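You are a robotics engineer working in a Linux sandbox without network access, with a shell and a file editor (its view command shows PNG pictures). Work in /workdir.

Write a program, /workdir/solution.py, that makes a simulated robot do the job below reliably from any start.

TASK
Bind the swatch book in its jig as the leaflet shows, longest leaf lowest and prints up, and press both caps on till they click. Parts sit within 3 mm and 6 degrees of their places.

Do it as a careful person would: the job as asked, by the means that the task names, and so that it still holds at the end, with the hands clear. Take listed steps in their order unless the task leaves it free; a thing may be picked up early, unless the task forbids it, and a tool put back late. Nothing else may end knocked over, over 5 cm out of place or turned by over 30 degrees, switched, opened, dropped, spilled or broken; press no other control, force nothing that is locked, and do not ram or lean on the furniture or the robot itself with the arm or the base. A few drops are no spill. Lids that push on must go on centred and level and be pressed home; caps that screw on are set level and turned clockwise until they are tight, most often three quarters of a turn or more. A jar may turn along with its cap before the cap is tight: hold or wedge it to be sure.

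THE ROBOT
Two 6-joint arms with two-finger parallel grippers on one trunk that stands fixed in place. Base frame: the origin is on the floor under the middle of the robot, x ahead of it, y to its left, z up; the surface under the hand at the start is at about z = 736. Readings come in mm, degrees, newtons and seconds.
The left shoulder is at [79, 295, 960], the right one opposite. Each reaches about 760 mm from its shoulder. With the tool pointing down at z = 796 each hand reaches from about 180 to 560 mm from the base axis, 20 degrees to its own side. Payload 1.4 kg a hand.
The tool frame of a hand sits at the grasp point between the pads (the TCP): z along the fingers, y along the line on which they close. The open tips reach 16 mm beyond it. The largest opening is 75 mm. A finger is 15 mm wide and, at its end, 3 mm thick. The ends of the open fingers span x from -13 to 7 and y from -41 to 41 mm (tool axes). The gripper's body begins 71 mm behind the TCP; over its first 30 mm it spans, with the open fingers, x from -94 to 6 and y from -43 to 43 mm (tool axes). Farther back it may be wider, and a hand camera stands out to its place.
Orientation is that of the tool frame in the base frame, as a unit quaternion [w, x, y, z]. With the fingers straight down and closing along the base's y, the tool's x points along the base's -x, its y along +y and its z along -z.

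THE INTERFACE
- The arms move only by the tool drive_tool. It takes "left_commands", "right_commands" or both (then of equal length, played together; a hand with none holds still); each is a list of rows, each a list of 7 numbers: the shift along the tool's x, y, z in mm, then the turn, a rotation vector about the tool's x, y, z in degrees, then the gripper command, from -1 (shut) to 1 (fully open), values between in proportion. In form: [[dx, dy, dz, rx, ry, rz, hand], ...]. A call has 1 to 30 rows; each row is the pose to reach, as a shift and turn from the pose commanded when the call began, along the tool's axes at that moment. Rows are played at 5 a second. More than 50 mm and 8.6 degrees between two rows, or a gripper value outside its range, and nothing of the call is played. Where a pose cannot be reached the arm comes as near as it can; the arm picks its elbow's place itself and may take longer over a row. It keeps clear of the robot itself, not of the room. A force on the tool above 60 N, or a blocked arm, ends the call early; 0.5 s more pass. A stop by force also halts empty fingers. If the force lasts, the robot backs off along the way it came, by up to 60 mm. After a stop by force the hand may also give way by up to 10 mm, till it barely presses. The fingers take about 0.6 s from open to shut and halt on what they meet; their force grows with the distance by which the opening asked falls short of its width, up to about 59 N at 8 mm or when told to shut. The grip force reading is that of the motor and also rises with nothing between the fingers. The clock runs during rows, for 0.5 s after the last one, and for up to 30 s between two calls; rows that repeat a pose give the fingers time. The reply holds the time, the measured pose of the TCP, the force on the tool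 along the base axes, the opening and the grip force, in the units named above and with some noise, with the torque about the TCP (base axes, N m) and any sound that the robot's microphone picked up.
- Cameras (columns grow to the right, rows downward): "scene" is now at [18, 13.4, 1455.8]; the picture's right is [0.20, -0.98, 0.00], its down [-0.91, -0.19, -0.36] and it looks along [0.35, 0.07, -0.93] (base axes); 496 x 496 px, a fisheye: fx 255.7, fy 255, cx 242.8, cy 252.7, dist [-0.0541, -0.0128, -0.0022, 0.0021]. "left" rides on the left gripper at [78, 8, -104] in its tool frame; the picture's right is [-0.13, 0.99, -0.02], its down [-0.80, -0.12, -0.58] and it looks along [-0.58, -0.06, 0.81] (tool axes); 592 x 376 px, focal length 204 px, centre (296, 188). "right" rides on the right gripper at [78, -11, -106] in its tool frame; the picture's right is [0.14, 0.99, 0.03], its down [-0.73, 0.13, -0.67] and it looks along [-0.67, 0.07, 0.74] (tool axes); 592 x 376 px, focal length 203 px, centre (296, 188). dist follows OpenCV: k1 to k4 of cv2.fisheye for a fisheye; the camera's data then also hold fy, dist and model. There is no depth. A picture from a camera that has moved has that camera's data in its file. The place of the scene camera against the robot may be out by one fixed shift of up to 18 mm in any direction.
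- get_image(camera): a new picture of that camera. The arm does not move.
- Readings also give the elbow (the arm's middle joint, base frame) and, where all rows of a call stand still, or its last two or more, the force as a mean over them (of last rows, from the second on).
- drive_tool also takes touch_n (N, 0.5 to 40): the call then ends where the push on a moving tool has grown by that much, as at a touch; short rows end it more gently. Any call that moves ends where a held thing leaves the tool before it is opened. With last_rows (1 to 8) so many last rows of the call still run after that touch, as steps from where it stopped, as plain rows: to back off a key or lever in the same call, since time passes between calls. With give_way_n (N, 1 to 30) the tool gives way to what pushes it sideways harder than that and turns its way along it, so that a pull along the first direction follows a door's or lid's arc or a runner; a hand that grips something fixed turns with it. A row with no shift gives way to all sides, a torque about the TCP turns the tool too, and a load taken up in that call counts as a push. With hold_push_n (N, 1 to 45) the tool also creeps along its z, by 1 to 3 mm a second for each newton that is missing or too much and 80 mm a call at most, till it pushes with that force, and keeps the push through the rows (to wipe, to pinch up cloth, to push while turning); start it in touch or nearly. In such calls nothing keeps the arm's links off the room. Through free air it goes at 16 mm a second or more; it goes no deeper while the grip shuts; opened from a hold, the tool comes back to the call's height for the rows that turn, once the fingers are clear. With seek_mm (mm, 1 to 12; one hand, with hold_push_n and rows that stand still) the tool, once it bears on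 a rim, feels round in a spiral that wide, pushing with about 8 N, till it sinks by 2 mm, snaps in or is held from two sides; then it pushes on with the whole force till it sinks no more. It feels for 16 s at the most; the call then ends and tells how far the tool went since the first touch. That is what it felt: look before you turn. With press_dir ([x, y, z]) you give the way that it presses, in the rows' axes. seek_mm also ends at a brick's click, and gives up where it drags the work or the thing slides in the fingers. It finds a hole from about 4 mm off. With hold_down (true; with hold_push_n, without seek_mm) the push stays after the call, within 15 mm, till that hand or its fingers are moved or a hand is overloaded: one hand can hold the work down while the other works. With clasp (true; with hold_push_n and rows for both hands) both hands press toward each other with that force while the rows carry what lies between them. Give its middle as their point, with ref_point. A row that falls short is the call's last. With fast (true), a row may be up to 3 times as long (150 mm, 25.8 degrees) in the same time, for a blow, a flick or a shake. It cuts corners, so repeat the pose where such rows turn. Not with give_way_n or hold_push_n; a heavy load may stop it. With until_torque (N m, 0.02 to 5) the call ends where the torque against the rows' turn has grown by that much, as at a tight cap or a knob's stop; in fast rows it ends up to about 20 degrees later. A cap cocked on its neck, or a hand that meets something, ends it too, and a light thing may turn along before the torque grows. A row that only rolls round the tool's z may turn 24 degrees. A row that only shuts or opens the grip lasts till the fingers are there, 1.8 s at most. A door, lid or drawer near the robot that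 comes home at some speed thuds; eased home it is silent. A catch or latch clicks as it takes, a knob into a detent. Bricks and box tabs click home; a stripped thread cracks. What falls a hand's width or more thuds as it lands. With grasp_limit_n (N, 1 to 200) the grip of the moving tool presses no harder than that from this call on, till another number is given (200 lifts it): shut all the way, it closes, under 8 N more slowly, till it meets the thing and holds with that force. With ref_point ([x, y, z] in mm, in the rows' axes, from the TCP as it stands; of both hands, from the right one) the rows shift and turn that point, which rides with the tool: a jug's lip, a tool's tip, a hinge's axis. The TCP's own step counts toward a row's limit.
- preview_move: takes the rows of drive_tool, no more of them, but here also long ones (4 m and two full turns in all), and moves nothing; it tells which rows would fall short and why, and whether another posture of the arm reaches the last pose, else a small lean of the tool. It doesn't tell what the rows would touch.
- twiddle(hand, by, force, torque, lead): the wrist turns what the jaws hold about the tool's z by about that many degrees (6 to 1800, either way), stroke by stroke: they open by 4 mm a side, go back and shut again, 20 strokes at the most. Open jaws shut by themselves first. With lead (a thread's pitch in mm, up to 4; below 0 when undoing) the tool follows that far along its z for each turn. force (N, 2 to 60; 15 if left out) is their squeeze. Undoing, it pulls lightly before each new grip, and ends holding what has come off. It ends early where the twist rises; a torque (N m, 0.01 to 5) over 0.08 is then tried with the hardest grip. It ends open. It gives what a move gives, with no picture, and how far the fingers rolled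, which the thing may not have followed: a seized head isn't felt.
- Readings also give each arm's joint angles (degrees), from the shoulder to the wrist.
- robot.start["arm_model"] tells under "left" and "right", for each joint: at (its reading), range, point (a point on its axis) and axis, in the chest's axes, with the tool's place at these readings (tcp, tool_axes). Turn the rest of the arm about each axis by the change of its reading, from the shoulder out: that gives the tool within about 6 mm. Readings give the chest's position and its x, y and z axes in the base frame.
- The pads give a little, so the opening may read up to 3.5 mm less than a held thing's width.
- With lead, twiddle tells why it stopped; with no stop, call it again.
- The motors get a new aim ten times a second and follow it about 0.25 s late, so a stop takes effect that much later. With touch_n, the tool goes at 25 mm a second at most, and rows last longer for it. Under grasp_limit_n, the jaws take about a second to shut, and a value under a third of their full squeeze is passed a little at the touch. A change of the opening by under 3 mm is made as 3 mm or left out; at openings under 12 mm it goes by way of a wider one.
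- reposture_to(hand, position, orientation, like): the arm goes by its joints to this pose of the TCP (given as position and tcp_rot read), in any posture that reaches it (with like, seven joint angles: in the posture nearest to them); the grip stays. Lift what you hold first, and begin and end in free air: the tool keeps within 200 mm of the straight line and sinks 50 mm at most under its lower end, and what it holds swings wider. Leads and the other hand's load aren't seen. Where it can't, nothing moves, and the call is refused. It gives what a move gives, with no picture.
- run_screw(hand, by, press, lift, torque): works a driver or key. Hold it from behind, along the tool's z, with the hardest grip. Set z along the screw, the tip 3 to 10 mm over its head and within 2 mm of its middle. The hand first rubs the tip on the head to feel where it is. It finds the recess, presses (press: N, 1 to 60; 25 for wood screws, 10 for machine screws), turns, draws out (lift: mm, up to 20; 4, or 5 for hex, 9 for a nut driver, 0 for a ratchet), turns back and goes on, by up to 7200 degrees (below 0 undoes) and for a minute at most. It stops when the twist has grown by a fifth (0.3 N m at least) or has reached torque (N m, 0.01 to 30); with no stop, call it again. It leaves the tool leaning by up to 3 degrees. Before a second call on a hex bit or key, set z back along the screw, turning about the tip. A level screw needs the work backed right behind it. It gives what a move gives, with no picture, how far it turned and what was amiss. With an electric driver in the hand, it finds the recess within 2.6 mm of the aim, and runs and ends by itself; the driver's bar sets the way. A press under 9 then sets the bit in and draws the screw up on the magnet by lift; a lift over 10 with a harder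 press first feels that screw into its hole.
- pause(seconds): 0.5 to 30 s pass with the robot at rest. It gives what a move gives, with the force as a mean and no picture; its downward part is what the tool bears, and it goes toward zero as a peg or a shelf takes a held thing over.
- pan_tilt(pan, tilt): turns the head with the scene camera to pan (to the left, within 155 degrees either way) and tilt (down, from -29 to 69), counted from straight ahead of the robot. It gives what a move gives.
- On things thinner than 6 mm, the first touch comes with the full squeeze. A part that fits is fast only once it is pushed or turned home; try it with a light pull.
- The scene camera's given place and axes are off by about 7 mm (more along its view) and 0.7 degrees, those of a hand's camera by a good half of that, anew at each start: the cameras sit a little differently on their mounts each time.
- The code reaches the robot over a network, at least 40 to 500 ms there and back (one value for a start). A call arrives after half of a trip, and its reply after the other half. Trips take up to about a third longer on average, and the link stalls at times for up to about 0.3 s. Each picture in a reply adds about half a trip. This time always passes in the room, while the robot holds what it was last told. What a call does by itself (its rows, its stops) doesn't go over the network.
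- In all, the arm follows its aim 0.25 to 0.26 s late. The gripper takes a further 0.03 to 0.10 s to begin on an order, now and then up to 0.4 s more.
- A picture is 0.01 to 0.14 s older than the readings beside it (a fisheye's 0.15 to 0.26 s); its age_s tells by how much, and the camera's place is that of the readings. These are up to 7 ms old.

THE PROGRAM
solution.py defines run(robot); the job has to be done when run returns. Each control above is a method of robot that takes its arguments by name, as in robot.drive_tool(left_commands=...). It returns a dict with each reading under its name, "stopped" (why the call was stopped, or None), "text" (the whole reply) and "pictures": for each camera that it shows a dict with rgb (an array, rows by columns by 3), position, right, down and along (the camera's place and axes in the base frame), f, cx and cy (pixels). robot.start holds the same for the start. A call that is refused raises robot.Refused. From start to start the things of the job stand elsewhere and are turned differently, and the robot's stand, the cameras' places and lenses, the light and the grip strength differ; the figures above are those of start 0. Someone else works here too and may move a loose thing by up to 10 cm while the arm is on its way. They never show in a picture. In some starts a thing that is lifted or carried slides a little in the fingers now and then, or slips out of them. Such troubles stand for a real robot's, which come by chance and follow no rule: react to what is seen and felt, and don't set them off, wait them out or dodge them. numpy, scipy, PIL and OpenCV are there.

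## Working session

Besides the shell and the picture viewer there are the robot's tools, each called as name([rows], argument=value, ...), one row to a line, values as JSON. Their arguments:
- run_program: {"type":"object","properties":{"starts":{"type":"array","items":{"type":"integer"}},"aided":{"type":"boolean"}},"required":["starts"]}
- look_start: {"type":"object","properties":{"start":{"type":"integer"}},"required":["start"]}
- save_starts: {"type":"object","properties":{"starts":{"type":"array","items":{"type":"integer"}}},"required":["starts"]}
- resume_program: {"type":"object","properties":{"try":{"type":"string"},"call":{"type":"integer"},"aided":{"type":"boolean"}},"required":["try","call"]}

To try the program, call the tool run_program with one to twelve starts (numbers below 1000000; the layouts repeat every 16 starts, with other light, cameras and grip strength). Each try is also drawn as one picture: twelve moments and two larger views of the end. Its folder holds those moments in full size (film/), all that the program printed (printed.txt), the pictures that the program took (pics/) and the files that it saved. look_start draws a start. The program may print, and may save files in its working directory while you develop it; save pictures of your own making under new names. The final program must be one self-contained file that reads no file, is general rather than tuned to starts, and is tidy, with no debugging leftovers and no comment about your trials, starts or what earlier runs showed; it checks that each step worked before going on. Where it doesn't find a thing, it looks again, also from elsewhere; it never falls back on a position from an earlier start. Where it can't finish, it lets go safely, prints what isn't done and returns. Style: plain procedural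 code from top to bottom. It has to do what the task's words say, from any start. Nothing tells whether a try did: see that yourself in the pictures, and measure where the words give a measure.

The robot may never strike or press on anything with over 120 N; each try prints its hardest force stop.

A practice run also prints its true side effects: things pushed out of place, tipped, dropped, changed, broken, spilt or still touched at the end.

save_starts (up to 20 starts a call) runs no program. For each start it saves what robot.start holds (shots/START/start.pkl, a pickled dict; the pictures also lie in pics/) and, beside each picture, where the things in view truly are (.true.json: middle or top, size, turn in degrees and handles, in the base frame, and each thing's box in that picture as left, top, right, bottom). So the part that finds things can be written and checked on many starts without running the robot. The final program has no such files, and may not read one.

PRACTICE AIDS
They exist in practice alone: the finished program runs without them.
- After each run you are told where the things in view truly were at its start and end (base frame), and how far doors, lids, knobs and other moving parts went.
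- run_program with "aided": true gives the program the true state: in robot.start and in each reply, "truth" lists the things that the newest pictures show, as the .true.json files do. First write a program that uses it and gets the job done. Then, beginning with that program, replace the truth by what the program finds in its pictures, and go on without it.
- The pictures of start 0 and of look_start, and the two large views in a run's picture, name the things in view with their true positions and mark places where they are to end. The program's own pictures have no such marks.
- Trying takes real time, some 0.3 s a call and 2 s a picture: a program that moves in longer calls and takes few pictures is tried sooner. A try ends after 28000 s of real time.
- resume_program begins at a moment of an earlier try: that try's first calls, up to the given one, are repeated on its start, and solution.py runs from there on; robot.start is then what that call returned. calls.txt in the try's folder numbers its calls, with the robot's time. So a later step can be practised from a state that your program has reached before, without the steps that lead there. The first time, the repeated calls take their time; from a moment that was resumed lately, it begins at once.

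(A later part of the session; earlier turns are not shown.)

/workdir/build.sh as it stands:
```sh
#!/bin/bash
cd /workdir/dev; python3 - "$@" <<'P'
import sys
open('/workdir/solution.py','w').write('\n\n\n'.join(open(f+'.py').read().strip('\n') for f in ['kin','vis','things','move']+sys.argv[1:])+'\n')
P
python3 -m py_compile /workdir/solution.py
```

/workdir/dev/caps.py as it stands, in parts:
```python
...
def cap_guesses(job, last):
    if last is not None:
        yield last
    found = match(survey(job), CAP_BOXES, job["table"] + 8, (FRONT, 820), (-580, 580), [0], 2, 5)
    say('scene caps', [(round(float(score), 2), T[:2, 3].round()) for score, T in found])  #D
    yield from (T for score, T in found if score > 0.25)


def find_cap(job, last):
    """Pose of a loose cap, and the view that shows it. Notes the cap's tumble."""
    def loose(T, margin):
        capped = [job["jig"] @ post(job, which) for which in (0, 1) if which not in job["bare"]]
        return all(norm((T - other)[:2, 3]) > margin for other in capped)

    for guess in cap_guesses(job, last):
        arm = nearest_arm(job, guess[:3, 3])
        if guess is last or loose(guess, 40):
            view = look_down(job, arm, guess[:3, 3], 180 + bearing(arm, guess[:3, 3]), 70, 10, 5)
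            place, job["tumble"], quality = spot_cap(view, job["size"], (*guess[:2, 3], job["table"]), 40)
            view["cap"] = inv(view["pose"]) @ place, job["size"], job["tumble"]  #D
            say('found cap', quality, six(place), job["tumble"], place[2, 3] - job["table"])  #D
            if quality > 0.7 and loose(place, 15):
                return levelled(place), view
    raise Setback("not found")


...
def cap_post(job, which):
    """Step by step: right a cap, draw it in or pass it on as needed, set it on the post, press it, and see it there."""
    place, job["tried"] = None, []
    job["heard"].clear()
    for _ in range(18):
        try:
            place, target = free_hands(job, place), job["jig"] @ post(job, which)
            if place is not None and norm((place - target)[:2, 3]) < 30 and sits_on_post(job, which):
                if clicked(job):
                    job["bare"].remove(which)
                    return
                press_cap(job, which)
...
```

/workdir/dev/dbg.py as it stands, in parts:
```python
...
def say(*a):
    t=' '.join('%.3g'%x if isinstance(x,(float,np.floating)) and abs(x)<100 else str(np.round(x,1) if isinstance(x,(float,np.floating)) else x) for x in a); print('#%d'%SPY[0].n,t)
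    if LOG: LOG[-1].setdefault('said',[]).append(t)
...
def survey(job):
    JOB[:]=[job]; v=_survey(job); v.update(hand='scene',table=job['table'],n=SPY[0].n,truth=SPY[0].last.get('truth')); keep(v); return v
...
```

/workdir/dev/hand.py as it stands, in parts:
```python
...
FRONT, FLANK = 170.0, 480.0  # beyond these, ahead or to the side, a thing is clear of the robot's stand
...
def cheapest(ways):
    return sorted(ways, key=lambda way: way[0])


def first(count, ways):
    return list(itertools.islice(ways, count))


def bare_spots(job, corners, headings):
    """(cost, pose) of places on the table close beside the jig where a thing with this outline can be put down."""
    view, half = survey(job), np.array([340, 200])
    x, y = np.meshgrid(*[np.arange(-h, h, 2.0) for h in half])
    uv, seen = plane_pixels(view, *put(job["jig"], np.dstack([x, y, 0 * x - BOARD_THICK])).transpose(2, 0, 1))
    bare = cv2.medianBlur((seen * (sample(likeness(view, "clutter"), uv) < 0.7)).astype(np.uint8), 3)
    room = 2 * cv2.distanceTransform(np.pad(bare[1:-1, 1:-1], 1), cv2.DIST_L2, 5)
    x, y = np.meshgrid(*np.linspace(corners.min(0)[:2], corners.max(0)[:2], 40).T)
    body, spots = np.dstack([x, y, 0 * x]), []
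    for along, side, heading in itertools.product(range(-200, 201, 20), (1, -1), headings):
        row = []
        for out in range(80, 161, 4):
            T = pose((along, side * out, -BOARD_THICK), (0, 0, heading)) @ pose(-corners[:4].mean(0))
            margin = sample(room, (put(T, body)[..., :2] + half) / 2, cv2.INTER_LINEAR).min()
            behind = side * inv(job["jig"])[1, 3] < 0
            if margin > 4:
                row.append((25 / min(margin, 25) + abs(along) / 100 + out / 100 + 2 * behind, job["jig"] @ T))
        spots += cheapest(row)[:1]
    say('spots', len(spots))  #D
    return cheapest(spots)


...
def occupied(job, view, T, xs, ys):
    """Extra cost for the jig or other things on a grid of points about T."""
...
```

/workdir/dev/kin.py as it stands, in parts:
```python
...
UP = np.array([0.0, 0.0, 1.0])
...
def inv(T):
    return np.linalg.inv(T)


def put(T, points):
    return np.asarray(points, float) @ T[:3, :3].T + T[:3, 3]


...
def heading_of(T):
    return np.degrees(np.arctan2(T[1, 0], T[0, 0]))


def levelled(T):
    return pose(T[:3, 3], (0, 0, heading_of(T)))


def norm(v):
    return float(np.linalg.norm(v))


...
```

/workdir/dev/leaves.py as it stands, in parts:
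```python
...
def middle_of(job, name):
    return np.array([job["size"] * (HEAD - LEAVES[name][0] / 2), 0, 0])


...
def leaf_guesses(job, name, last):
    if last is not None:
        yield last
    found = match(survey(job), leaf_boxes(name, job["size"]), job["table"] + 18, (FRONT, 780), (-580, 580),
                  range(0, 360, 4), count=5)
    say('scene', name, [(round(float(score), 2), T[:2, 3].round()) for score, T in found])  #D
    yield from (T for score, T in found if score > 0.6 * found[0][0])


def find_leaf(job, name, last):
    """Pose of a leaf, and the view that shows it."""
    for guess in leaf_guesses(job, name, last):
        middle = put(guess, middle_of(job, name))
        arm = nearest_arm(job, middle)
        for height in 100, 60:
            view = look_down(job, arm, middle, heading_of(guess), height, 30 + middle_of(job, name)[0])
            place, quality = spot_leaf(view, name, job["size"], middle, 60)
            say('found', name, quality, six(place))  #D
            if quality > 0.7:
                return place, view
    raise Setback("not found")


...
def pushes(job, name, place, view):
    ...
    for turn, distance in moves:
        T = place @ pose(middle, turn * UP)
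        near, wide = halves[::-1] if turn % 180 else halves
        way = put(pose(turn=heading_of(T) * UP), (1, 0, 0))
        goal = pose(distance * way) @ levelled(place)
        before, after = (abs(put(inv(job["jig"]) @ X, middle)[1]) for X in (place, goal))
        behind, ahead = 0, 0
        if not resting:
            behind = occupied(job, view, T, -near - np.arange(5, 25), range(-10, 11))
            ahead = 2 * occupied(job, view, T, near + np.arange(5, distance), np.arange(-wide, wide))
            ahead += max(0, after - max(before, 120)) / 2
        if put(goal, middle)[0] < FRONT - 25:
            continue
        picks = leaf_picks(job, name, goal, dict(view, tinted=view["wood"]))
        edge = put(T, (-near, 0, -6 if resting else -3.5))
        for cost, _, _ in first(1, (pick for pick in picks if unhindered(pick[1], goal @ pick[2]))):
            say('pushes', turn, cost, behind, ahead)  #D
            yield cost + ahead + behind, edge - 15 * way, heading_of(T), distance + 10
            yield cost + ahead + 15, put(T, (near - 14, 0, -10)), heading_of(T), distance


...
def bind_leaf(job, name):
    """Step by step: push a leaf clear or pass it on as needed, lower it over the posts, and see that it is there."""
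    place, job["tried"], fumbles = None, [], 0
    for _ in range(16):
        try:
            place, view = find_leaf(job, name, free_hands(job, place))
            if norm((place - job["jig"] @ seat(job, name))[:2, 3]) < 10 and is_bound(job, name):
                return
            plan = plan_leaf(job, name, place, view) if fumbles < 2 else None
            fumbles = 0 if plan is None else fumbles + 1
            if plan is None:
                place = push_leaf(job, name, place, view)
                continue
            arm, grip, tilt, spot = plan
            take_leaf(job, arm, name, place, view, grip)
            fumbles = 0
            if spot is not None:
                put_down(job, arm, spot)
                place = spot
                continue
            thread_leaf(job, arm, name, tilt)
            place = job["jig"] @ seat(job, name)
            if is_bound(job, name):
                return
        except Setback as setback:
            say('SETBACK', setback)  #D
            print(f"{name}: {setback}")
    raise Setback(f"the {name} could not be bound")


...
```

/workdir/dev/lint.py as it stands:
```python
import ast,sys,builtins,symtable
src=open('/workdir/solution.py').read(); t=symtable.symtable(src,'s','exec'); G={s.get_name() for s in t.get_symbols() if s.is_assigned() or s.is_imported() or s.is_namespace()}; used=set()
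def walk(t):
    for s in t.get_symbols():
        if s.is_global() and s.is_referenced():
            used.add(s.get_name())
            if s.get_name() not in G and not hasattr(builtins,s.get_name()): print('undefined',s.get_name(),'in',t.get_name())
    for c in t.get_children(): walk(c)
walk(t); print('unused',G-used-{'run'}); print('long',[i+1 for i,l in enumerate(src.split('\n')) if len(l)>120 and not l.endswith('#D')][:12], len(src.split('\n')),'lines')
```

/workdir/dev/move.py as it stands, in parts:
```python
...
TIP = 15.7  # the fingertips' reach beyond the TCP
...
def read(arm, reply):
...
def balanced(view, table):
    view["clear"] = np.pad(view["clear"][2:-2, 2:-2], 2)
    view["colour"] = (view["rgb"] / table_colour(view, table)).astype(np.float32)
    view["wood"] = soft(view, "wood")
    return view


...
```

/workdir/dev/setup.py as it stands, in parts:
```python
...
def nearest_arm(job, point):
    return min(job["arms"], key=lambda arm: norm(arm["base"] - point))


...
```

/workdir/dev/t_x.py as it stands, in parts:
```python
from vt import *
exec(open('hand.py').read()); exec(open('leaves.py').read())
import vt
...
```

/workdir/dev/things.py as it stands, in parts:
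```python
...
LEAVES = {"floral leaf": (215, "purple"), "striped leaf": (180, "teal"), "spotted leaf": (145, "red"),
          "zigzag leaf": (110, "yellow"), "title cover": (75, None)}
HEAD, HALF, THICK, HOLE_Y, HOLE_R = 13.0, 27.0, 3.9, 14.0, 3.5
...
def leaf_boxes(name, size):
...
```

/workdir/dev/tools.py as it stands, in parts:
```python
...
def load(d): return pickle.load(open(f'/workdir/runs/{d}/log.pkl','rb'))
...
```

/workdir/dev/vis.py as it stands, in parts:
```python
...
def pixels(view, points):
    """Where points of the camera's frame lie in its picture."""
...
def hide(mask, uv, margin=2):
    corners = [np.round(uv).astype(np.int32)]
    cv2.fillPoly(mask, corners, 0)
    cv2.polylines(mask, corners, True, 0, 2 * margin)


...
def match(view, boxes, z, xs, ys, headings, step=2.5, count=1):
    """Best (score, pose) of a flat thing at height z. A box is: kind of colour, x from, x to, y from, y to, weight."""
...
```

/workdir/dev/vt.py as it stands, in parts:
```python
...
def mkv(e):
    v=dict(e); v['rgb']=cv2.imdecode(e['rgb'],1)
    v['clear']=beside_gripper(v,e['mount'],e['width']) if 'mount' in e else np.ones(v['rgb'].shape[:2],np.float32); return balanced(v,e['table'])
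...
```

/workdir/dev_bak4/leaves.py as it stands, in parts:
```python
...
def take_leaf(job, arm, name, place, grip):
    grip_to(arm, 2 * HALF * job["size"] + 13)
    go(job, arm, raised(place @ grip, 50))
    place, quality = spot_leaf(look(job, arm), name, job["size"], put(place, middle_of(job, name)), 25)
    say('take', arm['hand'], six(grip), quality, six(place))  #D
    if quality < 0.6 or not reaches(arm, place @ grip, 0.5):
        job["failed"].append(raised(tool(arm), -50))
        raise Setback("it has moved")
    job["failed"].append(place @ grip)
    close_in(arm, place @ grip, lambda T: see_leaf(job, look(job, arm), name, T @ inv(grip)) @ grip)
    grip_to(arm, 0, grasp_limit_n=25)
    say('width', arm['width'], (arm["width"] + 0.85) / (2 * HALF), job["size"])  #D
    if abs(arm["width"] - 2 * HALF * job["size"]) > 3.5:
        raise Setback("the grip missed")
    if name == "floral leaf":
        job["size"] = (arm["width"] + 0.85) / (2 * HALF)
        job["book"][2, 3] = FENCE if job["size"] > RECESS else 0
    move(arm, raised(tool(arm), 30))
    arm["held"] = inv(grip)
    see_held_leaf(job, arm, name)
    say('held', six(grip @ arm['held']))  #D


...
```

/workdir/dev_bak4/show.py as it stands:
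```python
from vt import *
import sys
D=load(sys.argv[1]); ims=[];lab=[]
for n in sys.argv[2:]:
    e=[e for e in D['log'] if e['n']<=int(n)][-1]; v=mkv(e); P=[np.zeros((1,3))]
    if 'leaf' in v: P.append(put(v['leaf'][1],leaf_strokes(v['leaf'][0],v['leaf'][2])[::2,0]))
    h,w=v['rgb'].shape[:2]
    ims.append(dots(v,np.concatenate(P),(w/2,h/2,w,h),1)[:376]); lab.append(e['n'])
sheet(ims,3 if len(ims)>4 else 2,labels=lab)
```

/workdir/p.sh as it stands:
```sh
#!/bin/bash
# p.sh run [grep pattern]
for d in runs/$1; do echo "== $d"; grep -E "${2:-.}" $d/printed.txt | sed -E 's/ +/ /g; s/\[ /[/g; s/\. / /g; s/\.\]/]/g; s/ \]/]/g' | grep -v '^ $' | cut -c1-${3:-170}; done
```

```bash
cd /workdir; ./p.sh '053_start2024' '.' 170 | awk '/^#637/,/^#738/' | cut -c1-170; cd dev; cat show.py; python3 -W ignore show.py 053_start2024 656 738
```

```text
#637 found title cover 0.8 [444.9 -17.8 757.8 -21.7 -27.1 84.2]
#637 pushes 90 5.67 60 0
#640 REGAIN right False [0.4 0.99 2.02 -1.56 -0.85 -0.84]
#646 hover [-9.6 -8.4 -19 0.8 -2.5 0.5] taps 1 elbow 65
#648 shove [-5.7 -7.7 -14.5 -0.7 -3.4 2.7] [-4.8, -3.9, 7.4] [-49.83 4.15 0]
#650 shoved 650 [7.8, 6.4, -3.0] [3.5 -2.4 1.3 0.7 1 0.2]
#656 found title cover 0.891 [441.6 -19.3 756.3 -18.5 -25 90]
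#656 pushes 90 3.26 60 1.18e-11
#666 hover [-5.5 12.2 -14 1.5 0.3 -0.4] taps 0 elbow 72
#668 shove [-5.3 11 -10.8 1.3 1.1 0.3] [-7.4, 8.8, 8.6] [-49.99 -0.87 0]
#670 shoved 670 [5.2, -8.5, -3.0] [0.9 -0.1 1.2 -0.1 0.2 -0.1]
#680 found title cover 0.877 [438.5 -15.9 754.5 -18.8 -25.8 92]
#680 pushes 90 3.26 60 0
#687 hover [1.6 4.8 -21.1 0.6 4.5 0] taps 1 elbow 75
#689 shove [-0.9 5.2 -17.2 2.4 6.1 -0.1] [-8.0, -4.6, 10.0] [-49.92 -2.85 0]
#690 REPLY ['right hand out of reach, approached as far as the arm can: row 3 (row 3: joint 6 at its end (1 is at the shoulder); short by 10.0 mm and 1.0 degrees)']
#690 SETBACK the arm fell short
title cover: the arm fell short
#693 REGAIN right True [-1.39 -1.21 -0.25 -0.63 -2.55 -1.59]
#695 found title cover 0.824 [440.2 -17.1 753.1 -23.5 -24.9 91.7]
#695 pushes 90 3.26 60 0
#703 hover [-4.2 -16.6 -16.9 1.9 -1.7 1] taps 0 elbow 100
#705 shove [-2.1 -10.7 -11.8 2.9 0.4 0.4] [-3.8, -2.1, 8.0] [-49.87 -3.66 0]
#707 shoved 707 [5.6, 5.6, -4.3] [2.4 0.2 -0.2 0 0.8 0]
#713 found title cover 0.821 [443 -18.6 750.7 -20.3 -21.4 92.3]
#713 pushes 90 8.44 60 1.04e-10
#718 leaf quality 0.248
#718 SETBACK not where it was expected
title cover: not where it was expected
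#723 found title cover 0.73 [439.9 -17.1 752.4 -23.5 -24.2 92]
#723 pushes 90 3.26 60 0
#729 hover [-2.8 9.1 -20.1 -0.9 0.9 -0.1] taps 0 elbow 81
#731 shove [-3.1 9.5 -19.1 -1 0.8 0.1] [-6.6, -4.3, 10.6] [-49.84 -4.02 0]
#733 shoved 733 [7.3, 2.4, -4.1] [-0 -1.4 0.2 0.3 0.1 0.1]
#738 found title cover 0.915 [440.1 -17.6 755.5 -18.4 -25.5 92.1]
from vt import *
import sys
D=load(sys.argv[1]); ims=[];lab=[]
for n in sys.argv[2:]:
    z=n.endswith('z'); n=n.rstrip('z')
    e=[e for e in D['log'] if e['n']<=int(n)][-1]; v=mkv(e); P=[np.zeros((1,3))]; c=None
    if 'leaf' in v: P.append(put(v['leaf'][1],leaf_strokes(v['leaf'][0],v['leaf'][2])[::2,0])); c=v['leaf'][1][:3,3]
    if 'cap' in v: T,s,t=(*v['cap'],0)[:3]; P.append(put(T,silhouette(T,cap_body(s,t))[:,0])); c=T[:3,3]
    if 'tips' in v: P.append(put(v['tips'][0],v['tips'][1]*PAIR)); c=v['tips'][0][:3,3]
    if 'jig' in v: P.append(put(v['jig'],np.r_[strokes(oblong(-BOARD_X,BOARD_X,BOARD_Y),10)[:,0],oblong(-SCREW[0],*SCREW)]))
    h,w=v['rgb'].shape[:2]
    ims.append(dots(v,np.concatenate(P),(*pixels(v,c),140,110),3) if z else dots(v,np.concatenate(P),(w/2,h/2,420,376),1)); lab.append(e['n'])
sheet(ims,min(len(ims),3 if len(ims)!=4 else 2),labels=lab)
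```

View /workdir/pics/a.png

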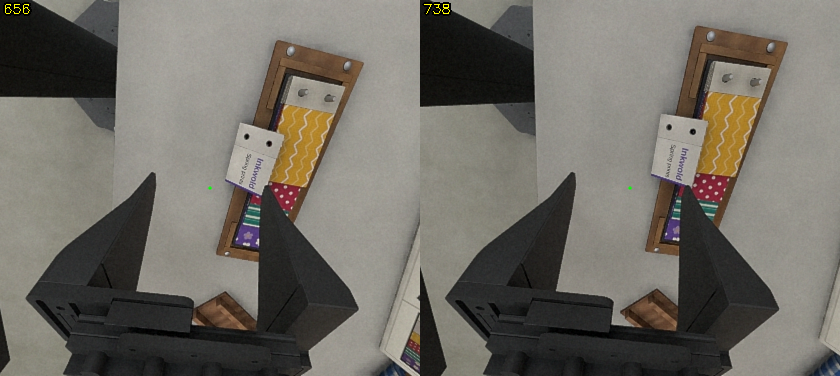

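```bash
cd /workdir/dev && cat ed.py && mkdir -p bak10 && cp *.py bak10/ && cat > /tmp/e.py <<'E'
import re
def rep(f,a,b):
    s=open(f).read(); assert s.count(a)==1,(f,a,s.count(a)); open(f,'w').write(s.replace(a,b))
rep('hand.py','''def bare_spots(job''','''def doubt(job, point, reach):
    """What speaks against a thing lying at a point: that it is out of reach, or has been looked at in vain."""
    beyond = norm((point - nearest_arm(job, point)["base"])[:2]) - reach
    return max(0, beyond) / 100 + 0.15 * sum(norm((point - other)[:2]) < 35 for other in job["searched"])


def bare_spots(job''')
rep('leaves.py','''    if last is not None:
        yield last
    found = match(survey(job), leaf_boxes(name, job["size"]), job["table"] + 18, (FRONT, 780), (-580, 580),
                  range(0, 360, 4), count=5)
    say('scene', name, [(round(float(score), 2), T[:2, 3].round()) for score, T in found])  #D
    yield from (T for score, T in found if score > 0.6 * found[0][0])
''','''    """Where a leaf may lie, likeliest first. Wood about it speaks for its rest."""
    if last is not None:
        yield last
    middle = middle_of(job, name)
    boxes = leaf_boxes(name, job["size"]) + [("wood", middle[0] - 45, middle[0] + 45, -60, 60, 0.4)]
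    found = match(survey(job), boxes, job["table"] + 18, (FRONT, 720), (-580, 580), range(0, 360, 4), count=25)
    found = cheapest((doubt(job, put(T, middle), 590) - score, T) for score, T in found)[:5]
    say('scene', name, [(round(float(-cost), 2), T[:2, 3].round()) for cost, T in found])  #D
    yield from (T for cost, T in found if cost < 0.6 * found[0][0])
''')
rep('leaves.py','''            if quality > 0.7:
                return place, view
    raise''','''            if quality > 0.7:
                return place, view
        job["searched"].append(middle)
    raise''')
rep('leaves.py','''    place, job["tried"], fumbles = None, [], 0
    for _ in range(16):''','''    place, job["tried"], job["searched"], fumbles = None, [], [], 0
    for _ in range(20):''')
rep('caps.py','''(-580, 580), [0], 2, 5)
    say('scene caps', [(round(float(score), 2), T[:2, 3].round()) for score, T in found])  #D
    yield from (T for score, T in found if score > 0.25)
''','''(-580, 580), [0], 2, 10)
    found = cheapest((doubt(job, T[:3, 3], 700) - score, T) for score, T in found if score > 0.25)[:5]
    say('scene caps', [(round(float(-cost), 2), T[:2, 3].round()) for cost, T in found])  #D
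    yield from (T for _, T in found)
''')
rep('caps.py','''                return levelled(place), view
''','''                return levelled(place), view
            job["searched"].append(guess[:3, 3])
''')
rep('caps.py','''    place, job["tried"] = None, []
''','''    place, job["tried"], job["searched"] = None, [], []
''')
rep('leaves.py','''            behind = occupied(job, view, T, -near - np.arange(5, 25), range(-10, 11))
''','''            behind = min(30, occupied(job, view, T, -near - np.arange(5, 25), range(-10, 11)))
''')
rep('leaves.py','''            yield cost + ahead + behind, edge - 15 * way, heading_of(T), distance + 10
            yield cost + ahead + 15, put(T, (near - 14, 0, -10)), heading_of(T), distance
''','''            for extra, point, run_up in (behind, edge - 15 * way, 10), (15, put(T, (near - 14, 0, -10)), 0):
                repeats = sum(norm(put(other, TIP * UP) - point) < 12 for other in job["tried"])
                yield cost + ahead + extra + 9 * repeats, point, heading_of(T), distance + run_up
''')
E
python3 /tmp/e.py; cat dbg.py; cat ../resume.sh; cat job_resume.py | head -50
cat > /tmp/e.py <<'E'
from vt import *
G=pickle.load(open('/tmp/G.pkl','rb'))
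for g in G:
    if g['k']!='title cover' and not (g['r'][:3]=='053' and g['k']=='floral leaf'): continue
    if int(g['r'][:3])<45: continue
    v=mkv(g['e'])
    if g['leaflet'] is not None: hide(v['clear'],pixels(v,put(inv(v['pose']),g['leaflet']))); v=balanced(v,v['table'])
    m=g['size']*(HEAD-LEAVES[g['k']][0]/2)
    boxes=leaf_boxes(g['k'],g['size'])+[("wood",m-45,m+45,-60,60,0.4)]
    f=[(s,put(T,(m,0,0))) for s,T in match(v,boxes,v['table']+18,(170,720),(-580,580),range(0,360,4),count=25)]
    d=lambda p: min(np.hypot(p[0]-79,p[1]-s*295) for s in (1,-1))
    f=sorted([(round(float(s-max(0,d(p)-590)/100),2),int(np.linalg.norm(g['tr'][:,:2]-p[:2],axis=1).min()),int(d(p))) for s,p in f])[::-1]
    print(g['r'],g['k'],f[:5],flush=True)
E
PYTHONPATH=$PYTHONPATH:. python3 -W ignore /tmp/e.py
```

```text
def sub(f,a,b,new):
    s=open(f).read(); i=s.index(a); k=s.index(b,i+1) if b else len(s); open(f,'w').write(s[:i]+new+s[k:])
def rep(f,a,b):
    s=open(f).read(); assert a in s,a; open(f,'w').write(s.replace(a,b))
def fun(f,new):
    "replace the function of the same name"
    import re
    s=open(f).read(); new=new.strip('\n'); i=s.index(new[:new.index('(')+1]); m=re.search(r'\n\n\n(?=\S)',s[i:]); open(f,'w').write(s[:i]+new+(s[i+m.start():] if m else '\n'))
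import pickle
np.set_printoptions(precision=2, suppress=True, linewidth=170)
LOG=[]; TAPS=[]; TRUTH={}; SPY=[]
def say(*a):
    t=' '.join('%.3g'%x if isinstance(x,(float,np.floating)) and abs(x)<100 else str(np.round(x,1) if isinstance(x,(float,np.floating)) else x) for x in a); print('#%d'%SPY[0].n,t)
    if LOG: LOG[-1].setdefault('said',[]).append(t)
def six(D): return np.r_[D[:3,3],turn_of(D)].round(1)
class Spy:
    def __init__(s,robot): s.r=robot; s.start=robot.start; s.Refused=robot.Refused; s.n=0; s.note(robot.start); SPY.append(s)
    def note(s,r):
        for t in r.get('truth',[]): TRUTH[t['name'].replace(' swatch','') if t['name']!='post cap' else ('cap',*t['centre'][:2])]=t
    def __getattr__(s,k):
        def f(**kw):
            r=getattr(s.r,k)(**kw); s.n+=1; s.note(r); s.last=r
            ex=[l for l in r['text'].split('\n') if not l.startswith(('time','left_','right_','chest','head pan','left joints allow','right joints allow','stops so far'))]
            if ex and (k not in('get_image','preview_move') or 'heard' in r['text']): say('REPLY',ex)
            return r
        return f
def shrink(v):
    return {k:(cv2.imencode('.png',x)[1] if k=='rgb' and x.ndim==3 else x) for k,x in v.items() if k not in('colour','clear','wood','tinted')}
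def keep(v):
    LOG.append(v)
    if len(LOG)>20: LOG[-20]=shrink(LOG[-20])
_look=look; _survey=survey; JOB=[]
def look(job,arm):
    v=_look(job,arm); v.update(hand=arm['hand'],mount=arm['mount'],width=arm['width'],table=job['table'],n=SPY[0].n,truth=SPY[0].last.get('truth')); keep(v); return v
def survey(job):
    JOB[:]=[job]; v=_survey(job); v.update(hand='scene',table=job['table'],n=SPY[0].n,truth=SPY[0].last.get('truth')); keep(v); return v
CKPT={}
def checkpoint(job,key):
    j={k:v for k,v in job.items() if k!='robot'}; j['arms']=[{k:({x:y for x,y in v.items() if x!='rgb'} if k=='lens' else v) for k,v in a.items() if k!='robot'} for a in job['arms']]
    CKPT[key]=pickle.dumps(j); say('CHECKPOINT',key)
_run=run
def run(robot):
    try: _run(Spy(robot))
    except Exception:
        import traceback; print(traceback.format_exc()[-900:])
    finally:
        job={k:v for k,v in JOB[0].items() if k not in('robot','scene')}; job['arms']=[{k:v for k,v in a.items() if k!='robot'} for a in job['arms']]
        log=[shrink(v) for v in LOG]
        pickle.dump(dict(log=log,truth=TRUTH,job=job,ckpt=CKPT,taps=TAPS),open('log.pkl','wb')); print(' '*3000)
#!/bin/bash
# resume.sh RUN KEY : debug build that goes on from a checkpoint of that run
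cd /workdir/dev; python3 - "$@" <<'P'
import sys,pickle,base64,re
run,key=sys.argv[1:3]; D=pickle.load(open(f'/workdir/runs/{run}/log.pkl','rb')); key=[k for k in D['ckpt'] if str(k).startswith(key)][0]
s=open('job.py').read()
a=s.index('        calibrate(job'); b=s.index('        for name in LEAVES')
s=s[:a]+f'''        import base64; old=pickle.loads(base64.b64decode({base64.b64encode(D['ckpt'][key])!r}))
        for arm,o in zip(job["arms"],old.pop("arms")): o.pop("heard",0); o.pop("lens"); arm.update(o)
        old.pop("heard",0); job.update(old); JOB[:]=[job]
'''+s[b:]
s=s.replace('for name in LEAVES:','for name in list(LEAVES)[job["leaves"]:]:').replace('for which in 0, 1:','for which in list(job["bare"]):')
s=s.replace('new_arm(robot, hand, job["heard"])','dict(robot=robot,hitches=[],heard=job["heard"])').replace('o.pop("lens"); ','')
open('job_resume.py','w').write(s)
print(re.findall(r'#(\d+) CHECKPOINT %s'%key,open(f'/workdir/runs/{run}/printed.txt').read()))
P
cd ..; ./build.sh setup hand leaves caps job_resume dbg
# ---------------------------------------------------------------- the job


def stand_clear(job):
    """Let go of whatever is held and take both hands away."""
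    for _ in range(3):
        try:
            free_hands(job, None)
            for arm in job["arms"]:
                park(job, arm)
            return
        except (Setback, job["robot"].Refused) as trouble:
            print(f"while standing clear: {trouble}")


def run(robot):
    job = {"robot": robot, "table": 740.0, "head_error": np.eye(4), "leaflet": None, "widths": [], "heard": [],
           "tried": [], "leaves": 0, "bare": [0, 1]}
    job["arms"] = [dict(robot=robot,hitches=[],heard=job["heard"]) for hand in HANDS]
    try:
        import base64; old=pickle.loads(base64.b64decode(b'gASVXRQAAAAAAAB9lCiMBXRhYmxllIwWbnVtcHkuX2NvcmUubXVsdGlhcnJheZSMBnNjYWxhcpSTlIwFbnVtcHmUjAVkdHlwZZSTlIwCZjiUiYiHlFKUKEsDjAE8lE5OTkr/////Sv////9LAHSUYkMIDFbinm1Gh0CUhpRSlIwKaGVhZF9lcnJvcpRoAowMX3JlY29uc3RydWN0lJOUaAWMB25kYXJyYXmUk5RLAIWUQwFilIeUUpQoSwFLBEsEhpRoColDgMvCrpX//+8/C9G5Qj+fRL8AAAAAAAAAAADQ5WkcIeC/mdC5Qj+fRD/Kwq6V///vPwAAAAAAAAAAsLDFQM1LEkAAAAAAAAAAAAAAAAAAAAAAAAAAAAAA8D8ASMMQlkERwAAAAAAAAAAAAAAAAAAAAAAAAAAAAAAAAAAAAAAAAPA/lHSUYowHbGVhZmxldJRoEmgUSwCFlGgWh5RSlChLAUsuSwOGlGgKiUJQBAAA7GMFH/ZBhkC0FOZ3uiJ+wAxW4p5tRodAuWAJ6MeQhkD4xGtMQQp7wAxW4p5tRodAh10NsZnfhkA7dfEgyPF3wAxW4p5tRodAVVoRemsuh0B+JXf1Ttl0wAxW4p5tRodAIlcVQz19h0DB1fzJ1cBxwAxW4p5tRodA8FMZDA/Mh0AJDAU9uVBtwAxW4p5tRodAvlAd1eAaiECPbBDmxh9nwAxW4p5tRodAjE0hnrJpiEAVzRuP1O5gwAxW4p5tRodAWkolZ4S4iEA2W05wxHtVwAxW4p5tRodAJ0cpMFYHiUCIOMqEvzNCwAxW4p5tRodA9UMt+SdWiUCAFSFcJ0AqQAxW4p5tRodAMRHsN17tikCAiKCrAncpQAxW4p5tRodAbt6qdpSEjEBg+x/73a0oQAxW4p5tRodAqqtptcobjkBgbp9KueQnQAxW4p5tRodA5ngo9ACzj0Cg4R6alBsnQAxW4p5tRodAEaNzmRulkECgVJ7pb1ImQAxW4p5tRodArwnTuLZwkUCAxx05S4klQAxW4p5tRodATXAy2FE8kkCAOp2IJsAkQAxW4p5tRodA7NaR9+wHk0CArRzYAfcjQAxW4p5tRodAij3xFojTk0CAIJwn3S0jQAxW4p5tRodAKKRQNiOflECAkxt3uGQiQAxW4p5tRodAxgqwVb5qlUCABpvGk5shQAxW4p5tRodAImY8CEhElUCAzZ1Oc8RDwAxW4p5tRodAfsHIutEdlUBULnHH5fdVwAxW4p5tRodA2hxVbVv3lED2usnzyAZhwAxW4p5tRodANnjhH+XQlEC+3toDnxFnwAxW4p5tRodAktNt0m6qlECJAuwTdRxtwAxW4p5tRodA7S76hPiDlEApk/6RpZNxwAxW4p5tRodASYqGN4JdlEAOJQeaEJl0wAxW4p5tRodApeUS6gs3lEDztg+ie553wAxW4p5tRodAAUGfnJUQlEDWSBiq5qN6wAxW4p5tRodAXZwrTx/qk0C92iCyUal9wAxW4p5tRodAufe3AanDk0BQthRdXleAwAxW4p5tRodAFFNEtDKdk0BD/xjhE9qBwAxW4p5tRodAcK7QZrx2k0A1SB1lyVyDwAxW4p5tRodAzAldGUZQk0AokSHpft+EwAxW4p5tRodAFhns6cqRkkBys5GTZFiEwAxW4p5tRodAYCh7uk/TkUC91QE+StGDwAxW4p5tRodAqTcKi9QUkUAI+HHoL0qDwAxW4p5tRodA80aZW1lWkEBSGuKSFcOCwAxW4p5tRodAeKxQWLwvj0CcPFI9+z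uCwAxW4p5tRodADMtu+cWyjUDmXsLn4LSBwAxW4p5tRodAn+mMms81jEAxgTKSxi2BwAxW4p5tRodAMgirO9m4ikB7o6I8rKaAwAxW4p5tRodAxSbJ3OI7iUDGxRLnkR+AwAxW4p5tRodAWEXnfey+h0Ag0AUj7zB/wAxW4p5tRodAlHSUYowGd2lkdGhzlF2UKEdATPmZmZmZmkdATNMzMzMzM0dATNMzMzMzM0dATPmZmZmZmkdATPmZmZmZmkdATPmZmZmZmkdATPmZmZmZmkdATPmZmZmZmkdATNMzMzMzM0dATPmZmZmZmmWMBWhlYXJklF2UjAV0cmllZJRdlIwGbGVhdmVzlEsFjARiYXJllF2UKEsASwFljARhcm1zlF2UKH2UKIwEYmFzZZRoEmgUSwCFlGgWh5RSlChLAUsDhZRoColDGJqZmZmZGU5AAAAAAADAckDNzMzMzACOQJR0lGKMBm9mZnNldJRHQDP7dDgm3E2MBXVwcGVylEdAcIBJ2X9Zp4wEZm9yZZRHQG+HtJ1G6XWMBGJlbmSUaARoCkMIaOY0RGyFK0CUhpRSlIwFd3Jpc3SUR0BSfbGsVAtXjAR0b29slGgSaBRLAIWUaBaHlFKUKEsBSwOFlGgKiUMYjHFy+BX8RUCVhF+7A4CHv7Jhqw3Oy2RAlHSUYowEaGFuZJSMBGxlZnSUjAVlcnJvcpRoEmgUSwCFlGgWh5RSlChLAUsGhZRoColDMODe+s6t7e2/P3E7tcwp47+LPnynGgbRvzZz7oBIXey/zWy0o1Op8L/K2EDKc48FQJR0lGKMBGtpY2uUaBJoFEsAhZRoFoeUUpQoSwFLAksGhpRoColDYAAAAAAAAPQ/AAAAAAAA9D8AAAAAAAD0P4X7H+ZQVP0/LZ1Z2IVv9j8AAAAAAAD0PwAAAAAAAPQ/AAAAAAAA9D8AAAAAAAD0P4rTGER1dPQ/XI/C9Shc9z8AAAAAAAD0P5R0lGKMB29wZW5pbmeUR0BRhmZmZmZmjARoZWxklE6MBnBhcmtlZJSIjAZhZHJpZnSUiYwHaGl0Y2hlc5RdlGglaCaMBmpvaW50c5RoEmgUSwCFlGgWh5RSlChLAUsGhZRoColDMAbeuTiE5ktA/iqy5q1zDUCmEGFh2UJaQKRb4OnWI1JAR0ln90+R6T+3cV3zuGQGwJR0lGKMB3Bvc3R1cmWUXZQoR8BL5mZmZmZmR0ANmZmZmZmaRwAAAAAAAAAAR0BaQAAAAAAAR0BSIAAAAAAAR0BWTMzMzMzNR0AGZmZmZmZmZYwFd2lkdGiUR0BRgAAAAAAAjAVmb3JjZZRdlChHv7mZmZmZmZpHv+zMzMzMzM1Hv+MzMzMzMzNljANhaW2UaBJoFEsAhZRoFoeUUpQoSwFLBoWUaAqJQzB14L43j+9LQBOET67s1wxAcCXtkadHWkBFpb6iXhpSQLL7BgQtOeo/O440Du6jBcCUdJRijAtnaXZlbl9tb3VudJRoEmgUSwCFlGgWh5RSlChLAUsESwSGlGgKiUOACVqM4XVat7+hZ/CJt9fnv6wp3yB9JOW/7G4vv9BxVUDUrLtShd3vP3sBGucc+7K/R6dzwLqVq79ARmjwmpYVQEjducMzHYK/Oqg/gPg15b+aNjaDb/XnPyB/vIuX31nAAAAAAAAAAAAAAAAAAAAAAAAAAAAAAAAAAAAAAAAA8D+UdJRijAVtb3VudJRoEmgUSwCFlGgWh5RSlChLAUsESwSGlGgKiUOAEeWcHOihtr9TMOiUUsbnv9hkZUcqO+W/x5/jtHlfVEByu5Qjut/vP94RPC3nD7K/Cp/pbt2Aq79oG9I+NFwXQBa+InGyRHy/yk53Q6hM5b/LqsSiceHnP2gwuB3zVVjAAAAAAAAAAAAAAAAAAAAAAAAAAAAAAAAAAAAAAAAA8D+UdJRijARsZW5zlH2UKIwIcG9zaXRpb26UaBJoFEsAhZRoFoeUUpQoSwFLA4WUaAqJQxgAAAAAAFBwQAAAAAAACH9AZmZmZmaGkECUdJRijAVyaWdodJRoEmgUSwCFlGgWh5RSlChLAUsDhZRoColDGDxO0ZFc/rM/+THmriXk7z/pJjEIrByaP5R0lGKMBGRvd26UaBJoFEsAhZRoFoeUUpQoSwFLA4WUaAqJQxiUh4Va07znP2aIY13cRrO/hxbZzvdT5T+UdJRijAVhbG9uZ5RoEmgUSwCFlGgWh5RSlChLAUsDhZRoColDGP+ye/KwUOU/bcX+snvyoL+5/If029fnv5R0lGKMAWaUR0BroAAAAAAAjAJjeJRHQHKAAAAAAACMAmN5lEdAZ4AAAAAAAIwFYWdlX3OURz+i8an752yLdYwGb3JpZ2lulGgSaBRLAIWUaBaHlFKUKE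sBSwRLBIaUaAqJQ4BS2KOalyfUvxJ4hR8kX+6/uBGXJOVlaj81ouWXghB7QFVAywMEX+4/7KP8TdEn1L/45X1robl2v9W3yZCdRGRAEqgzF7q5eT9WC4axi3tVP+nnkNXU/+8/7NIN2t/kh0AAAAAAAAAAAAAAAAAAAAAAAAAAAAAAAAAAAAAAAADwP5R0lGJ1fZQoaC9oEmgUSwCFlGgWh5RSlChLAUsDhZRoColDGJqZmZmZGU5AAAAAAADAcsDNzMzMzACOQJR0lGJoNkdAM/siOVZtqWg3R0BwgPsVZU0/aDhHQG+F6noTIbdoOWgEaApDCBBQzSYEgitAlIaUUpRoPUdAUoCtM/p+6mg+aBJoFEsAhZRoFoeUUpQoSwFLA4WUaAqJQxgu+h219AFGQBQfigvkVJK/fNRvOsDJZECUdJRiaEWMBXJpZ2h0lGhHaBJoFEsAhZRoFoeUUpQoSwFLBoWUaAqJQzDsYdtcjADov5ug+VNVJsE/MsUYutHD8796AIM7zEUIQE++wwDEW+8/7ipd+sYFAUCUdJRiaE5oEmgUSwCFlGgWh5RSlChLAUsCSwaGlGgKiUNgAAAAAAAA9D8AAAAAAAD0PwAAAAAAAPQ/hsgXGqex+T9mZmZmZmb+PzDP6aZvavI/AAAAAAAA9D8AAAAAAAD0PwAAAAAAAPQ/22UCfqhg8D/kXOxQUBT2Py2zVAGKq/M/lHSUYmhVR0BSwAAAAAAAaFZOaFeJaFiJaFldlGglaCZoW2gSaBRLAIWUaBaHlFKUKEsBSwaFlGgKiUMwNmuRWMZmBEDE4Hzj3shHQEtNJ7jdbFJAejVIqUWZS0CVwXnPPWAvwPzbqI6xD1hAlHSUYmhiXZQoR0AEzMzMzMzNR0BHzMzMzMzNRwAAAAAAAAAAR0BSZmZmZmZmR0BLpmZmZmZmR0BSkzMzMzMzR0BYDMzMzMzNZWhkR0BSwAAAAAAAaGVdlChHwCjMzMzMzM1Hv+zMzMzMzM1Hv+zMzMzMzM1laGdoEmgUSwCFlGgWh5RSlChLAUsGhZRoColDMDba9th3cwlAJrCIBYpkSEDMjkfe0DZSQI3apT/ivktAKbe7kMggLsAjhP6BtkVYQJR0lGJobmgSaBRLAIWUaBaHlFKUKEsBSwRLBIaUaAqJQ4Aj9lV8DDu4P7x2kbbyq+m/rbMResjc4r/0/eLW5INVQM0CpxpX2e8/CS50oAhEsD8TefwEi8ayP4ATu9qO4hLAcxY8+gXmlb+aqFH03P7iv7xcpDAzvuk/cDkKerGWWsAAAAAAAAAAAAAAAAAAAAAAAAAAAAAAAAAAAAAAAADwP5R0lGJodWgSaBRLAIWUaBaHlFKUKEsBSwRLBIaUaAqJQ4CoEFE7Hyi4P4+vTlIPo+m/9g1mLDzp4r90cbwqESNVQD6FPbOe2O8/Q1qoC2rdrj8w91JGOsKzP+K+HGcI+Pe/bvg3na3Wmr+GKM4xoA3jv9retigcsuk/omcdvPzMWcAAAAAAAAAAAAAAAAAAAAAAAAAAAAAAAAAAAAAAAADwP5R0lGJofH2UKIwIcG9zaXRpb26UaBJoFEsAhZRoFoeUUpQoSwFLA4WUaAqJQxgAAAAAALBqQAAAAAAAUIHAAAAAAACakECUdJRijAVyaWdodJRoEmgUSwCFlGgWh5RSlChLAUsDhZRoColDGB+F61G4HrW/F9nO91Pj7z9seHqlLEOMP5R0lGKMBGRvd26UaBJoFEsAhZRoFoeUUpQoSwFLA4WUaAqJQxjzjlN0JJfpP/d14JwRpa0/Ad4CCYof4z+UdJRijAVhbG9uZ5RoEmgUSwCFlGgWh5RSlChLAUsDhZRoColDGEYldQKaCOM/HcnlP6Tfrj+7Jw8Ltabpv5R0lGJomkdAaCAAAAAAAIwCY3iUR0BygAAAAAAAjAJjeZRHQGeAAAAAAACMBWFnZV9zlEc/nKwIMSbpeXWMA2ppZ5RoEmgUSwCFlGgWh5RSlChLAUsESwSGlGgKiUOARJNWUqFluz/0dQzpsdDvvyZxEy7rMoC/vqKw5/vUgEBcVbS63dDvP/s26A7uYrs/ws1n3Bpfdj+GmlVLFqtfwEZXv9zFxnK/n7RmxYNNgb/jiswdn//vP2Isqt90RIdAAAAAAAAAAAAAAAAAAAAAAAAAAAAAAAAAAAAAAAAA8D+UdJRiaJ5OdWVo/WgSaBRLAIWUaBaHlFKUKEsBSwRLBIaUaAqJQ4BGO7CZZG67P7/sjrDV0O+/AAAAAAAAAAAE1q51YeOAQL/sjrDV0O8/RjuwmWRuuz8AAAAAAAAAAI9p1TNUOV/AAAAAAAAAAAAAAAAAAAAAAAAAAAAAAPA/DFbinm12h0AAAAAAAAAAAAAAAAAAAAAAAAAAAA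AAAAAAAAAAAADwP5R0lGKMBGJvb2uUaBJoFEsAhZRoFoeUUpQoSwFLBEsEhpRoColDgOygnZss/u8/zihudTielb8AAAAAAAAAAKfwR8PvIFpAzihudTielT/soJ2bLP7vPwAAAAAAAAAAtDrjSbOoFkAAAAAAAAAAAAAAAAAAAAAAAAAAAAAA8D8AAAAAAAAQQAAAAAAAAAAAAAAAAAAAAAAAAAAAAAAAAAAAAAAAAPA/lHSUYowEaG9tZZRdlChoBGgKQwjWSC+3/y1aQJSGlFKUaARoCkMI7O/786ZPFECUhpRSlGgEaApDCBf8Zx05gec/lIaUUpRljARzaXpllGgEaApDCLrygGSdK/E/lIaUUpR1Lg=='))
        for arm,o in zip(job["arms"],old.pop("arms")): o.pop("heard",0); arm.update(o)
        old.pop("heard",0); job.update(old); JOB[:]=[job]
        for name in list(LEAVES)[job["leaves"]:]:
            checkpoint(job, name)  #D
            bind_leaf(job, name)
        checkpoint(job, "square")  #D
        square_stack(job)
        for which in list(job["bare"]):
            checkpoint(job, which)  #D
            cap_post(job, which)
        print("The book is bound, and both caps have clicked.")
        if not square_stack(job):
            print("Not done: the leaves do not lie square.")
        next(views_of_posts(job))  #D
    except (Setback, robot.Refused) as trouble:
        undone = list(LEAVES)[job["leaves"]:] + ["a cap"] * len(job["bare"])
        print(f"Stopped: {trouble}. Not in place: {', '.join(undone)}.")
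    stand_clear(job)
    survey(job)  #D
045_start1602 title cover [(1.0, 6, 399), (0.52, 53, 438), (0.47, 43, 401), (0.42, 265, 445), (0.37, 308, 423)]
045_start1618 title cover [(1.32, 2, 394), (0.58, 43, 399), (0.54, 54, 434), (0.48, 265, 447), (0.48, 23, 377)]
045_start1631 title cover [(0.53, 10, 462), (0.52, 103, 497), (0.51, 133, 533), (0.41, 124, 491), (0.4, 420, 544)]
046_start1615 title cover [(0.77, 9, 447), (0.48, 64, 429), (0.45, 124, 528), (0.45, 96, 492), (0.41, 118, 489)]
046_start1631 title cover [(0.61, 10, 455), (0.54, 107, 497), (0.53, 138, 533), (0.51, 52, 436), (0.41, 131, 545)]
049_start1647 title cover [(0.9, 6, 452), (0.52, 53, 433), (0.44, 190, 495), (0.44, 133, 530), (0.44, 111, 495)]
049_start2000 title cover [(1.25, 6, 346), (0.53, 23, 350), (0.49, 158, 403), (0.49, 29, 340), (0.48, 54, 369)]
049_start2005 title cover [(0.7, 7, 287), (0.43, 255, 547), (0.42, 220, 512), (0.38, 341, 516), (0.38, 312, 504)]
049_start2008 title cover [(0.74, 15, 494), (0.53, 228, 485), (0.52, 114, 555), (0.51, 182, 456), (0.51, 95, 521)]
049_start2009 title cover [(1.3, 5, 325), (0.6, 50, 353), (0.41, 166, 191), (0.39, 123, 317), (0.38, 138, 306)]
049_start2010 title cover [(1.28, 3, 272), (0.53, 48, 296), (0.46, 215, 461), (0.46, 190, 429), (0.44, 138, 380)]
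049_start2011 title cover [(0.93, 8, 466), (0.41, 51, 506), (0.4, 440, 392), (0.39, 436, 373), (0.37, 443, 406)]
049_start2012 title cover [(1.35, 14, 378), (0.66, 132, 421), (0.63, 42, 403), (0.52, 28, 366), (0.46, 129, 376)]
049_start2013 title cover [(0.99, 7, 502), (0.43, 240, 543), (0.41, 160, 470), (0.4, 845, 320), (0.4, 265, 553)]
049_start2014 title cover [(0.99, 2, 394), (0.56, 53, 363), (0.52, 170, 232), (0.48, 173, 242), (0.46, 202, 232)]
049_start2015 title cover [(0.98, 6, 450), (0.52, 55, 431), (0.45, 131, 528), (0.45, 101, 494), (0.45, 47, 474)]
052_start2017 title cover [(0.82, 14, 558), (0.55, 49, 578), (0.48, 277, 517), (0.46, 237, 538), (0.37, 759, 201)]
052_start2018 title cover [(1.08, 2, 394), (0.51, 44, 396), (0.47, 265, 445), (0.45, 54, 435), (0.43, 23, 377)]
052_start2020 title cover [(0.82, 10, 413), (0.43, 155, 350), (0.43, 147, 382), (0.4, 26, 415), (0.38, 157, 481)]
052_start2022 title cover [(0.81, 4, 413), (0.49, 161, 397), (0.43, 121, 393), (0.43, 119, 426), (0.42, 139, 384)]
053_start2016 floral leaf [(1.24, 8, 281), (1.07, 38, 290), (0.84, 27, 273), (0.78, 64, 301), (0.75, 52, 272)]
053_start2016 floral leaf [(1.04, 5, 328), (0.85, 20, 321), (0.79, 37, 343), (0.66, 62, 352), (0.64, 45, 313)]
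053_start2016 title cover [(1.19, 9, 345), (0.53, 47, 366), (0.47, 149, 489), (0.47, 123, 455), (0.46, 411, 316)]
053_start2016 title cover [(1.04, 9, 289), (0.47, 110, 316), (0.46, 436, 489), (0.46, 431, 455), (0.46, 184, 410)]
053_start2019 floral leaf [(1.27, 2, 312), (1.02, 31, 296), (0.82, 27, 325), (0.8, 56, 286), (0.68, 52, 340)]
053_start2019 floral leaf [(0.98, 3, 313), (0.76, 38, 316), (0.65, 21, 313), (0.61, 63, 321), (0.57, 81, 319)]
053_start2019 title cover [(0.74, 2, 437), (0.52, 91, 441), (0.42, 105, 476), (0.41, 48, 472), (0.38, 199, 357)]
053_start2021 floral leaf [(1.31, 2, 265), (1.08, 35, 251), (0.86, 25, 276), (0.83, 60, 246), (0.71, 50, 288)]
053_start2021 floral leaf [(1.14, 3, 297), (0.9, 35, 300), (0.75, 15, 296), (0.7, 59, 307), (0.63, 82, 315)]
053_start2021 title cover [(1.35, 9, 289), (0.65, 43, 313), (0.51, 250, 546), (0.5, 217, 513), (0.43, 339, 516)]
053_start2023 floral leaf [(1.21, 22, 335), (0.97, 12, 322), (0.9, 52, 346), (0.73, 37, 314), (0.62, 68, 357)]
053_start2023 title cover [(1.04, 4, 382), (0.5, 194, 309), (0.5, 141, 504), (0.49, 174, 535), (0.45, 166, 296)]
053_start2024 floral leaf [(1.22, 16, 428), (1.0, 25, 424), (0.83, 40, 434), (0.77, 49, 421), (0.67, 64, 440)]
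053_start2024 title cover [(0.58, 8, 481), (0.54, 104, 542), (0.53, 99, 511), (0.5, 226, 484), (0.5, 182, 461)]
053_start2024 title cover [(0.7, 8, 481), (0.54, 104, 542), (0.52, 182, 458), (0.52, 99, 514), (0.51, 226, 484)]
053_start2025 floral leaf [(1.3, 3, 283), (1.04, 34, 304), (0.89, 26, 268), (0.78, 59, 322), (0.74, 52, 257)]
053_start2025 floral leaf [(1.25, 7, 302), (0.94, 27, 286), (0.93, 35, 326), (0.83, 52, 271), (0.75, 61, 345)]
053_start2025 title cover [(1.34, 2, 321), (0.61, 53, 349), (0.42, 151, 324), (0.42, 23, 312), (0.41, 126, 308)]
053_start2026 floral leaf [(1.27, 5, 331), (1.04, 37, 327), (0.9, 24, 334), (0.87, 66, 327), (0.73, 49, 339)]
053_start2026 floral leaf [(1.21, 7, 326), (0.98, 42, 344), (0.82, 18, 314), (0.77, 67, 359), (0.65, 92, 377)]
053_start2026 title cover [(1.15, 5, 282), (0.5, 22, 286), (0.47, 51, 309), (0.46, 217, 468), (0.45, 192, 436)]
053_start2027 floral leaf [(1.28, 3, 410), (1.03, 39, 428), (0.84, 24, 399), (0.77, 65, 440), (0.7, 50, 386)]
053_start2027 title cover [(0.92, 7, 466), (0.4, 751, 254), (0.4, 442, 394), (0.4, 438, 374), (0.4, 50, 506)]
053_start2027 title cover [(0.67, 9, 352), (0.54, 45, 388), (0.45, 64, 356), (0.4, 342, 251), (0.4, 89, 394)]
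053_start2028 floral leaf [(1.29, 13, 448), (1.07, 47, 450), (0.87, 15, 443), (0.84, 74, 458), (0.7, 27, 424)]
053_start2028 title cover [(1.08, 13, 376), (0.59, 132, 418), (0.43, 170, 207), (0.42, 121, 401), (0.42, 110, 369)]
053_start2028 title cover [(0.68, 46, 382), (0.65, 12, 349), (0.58, 272, 418), (0.43, 518, 401), (0.43, 507, 369)]
053_start2029 floral leaf [(1.23, 7, 468), (0.98, 39, 480), (0.8, 25, 461), (0.73, 66, 490), (0.65, 29, 454)]
053_start2029 title cover [(1.05, 12, 510), (0.45, 236, 545), (0.44, 839, 315), (0.42, 261, 554), (0.42, 158, 472)]
053_start2029 title cover [(0.74, 3, 373), (0.48, 53, 382), (0.45, 291, 545), (0.44, 356, 315), (0.44, 331, 472)]
```

```bash
cd /workdir/dev && python3 - <<'E'
from ed import *
rep('leaves.py','if cost < 0.6 * found[0][0])','if cost < found[0][0] + 0.35)')
rep('job.py','''"tried": [], "leaves": 0''','''"tried": [], "searched": [], "leaves": 0''')
E
cd .. && ./build.sh setup hand leaves caps job dbg && python3 dev/lint.py
```

```text
unused set()
long [1953, 1957, 1959, 1963, 1968, 1974, 1976, 1979, 1987] 1990 lines
```

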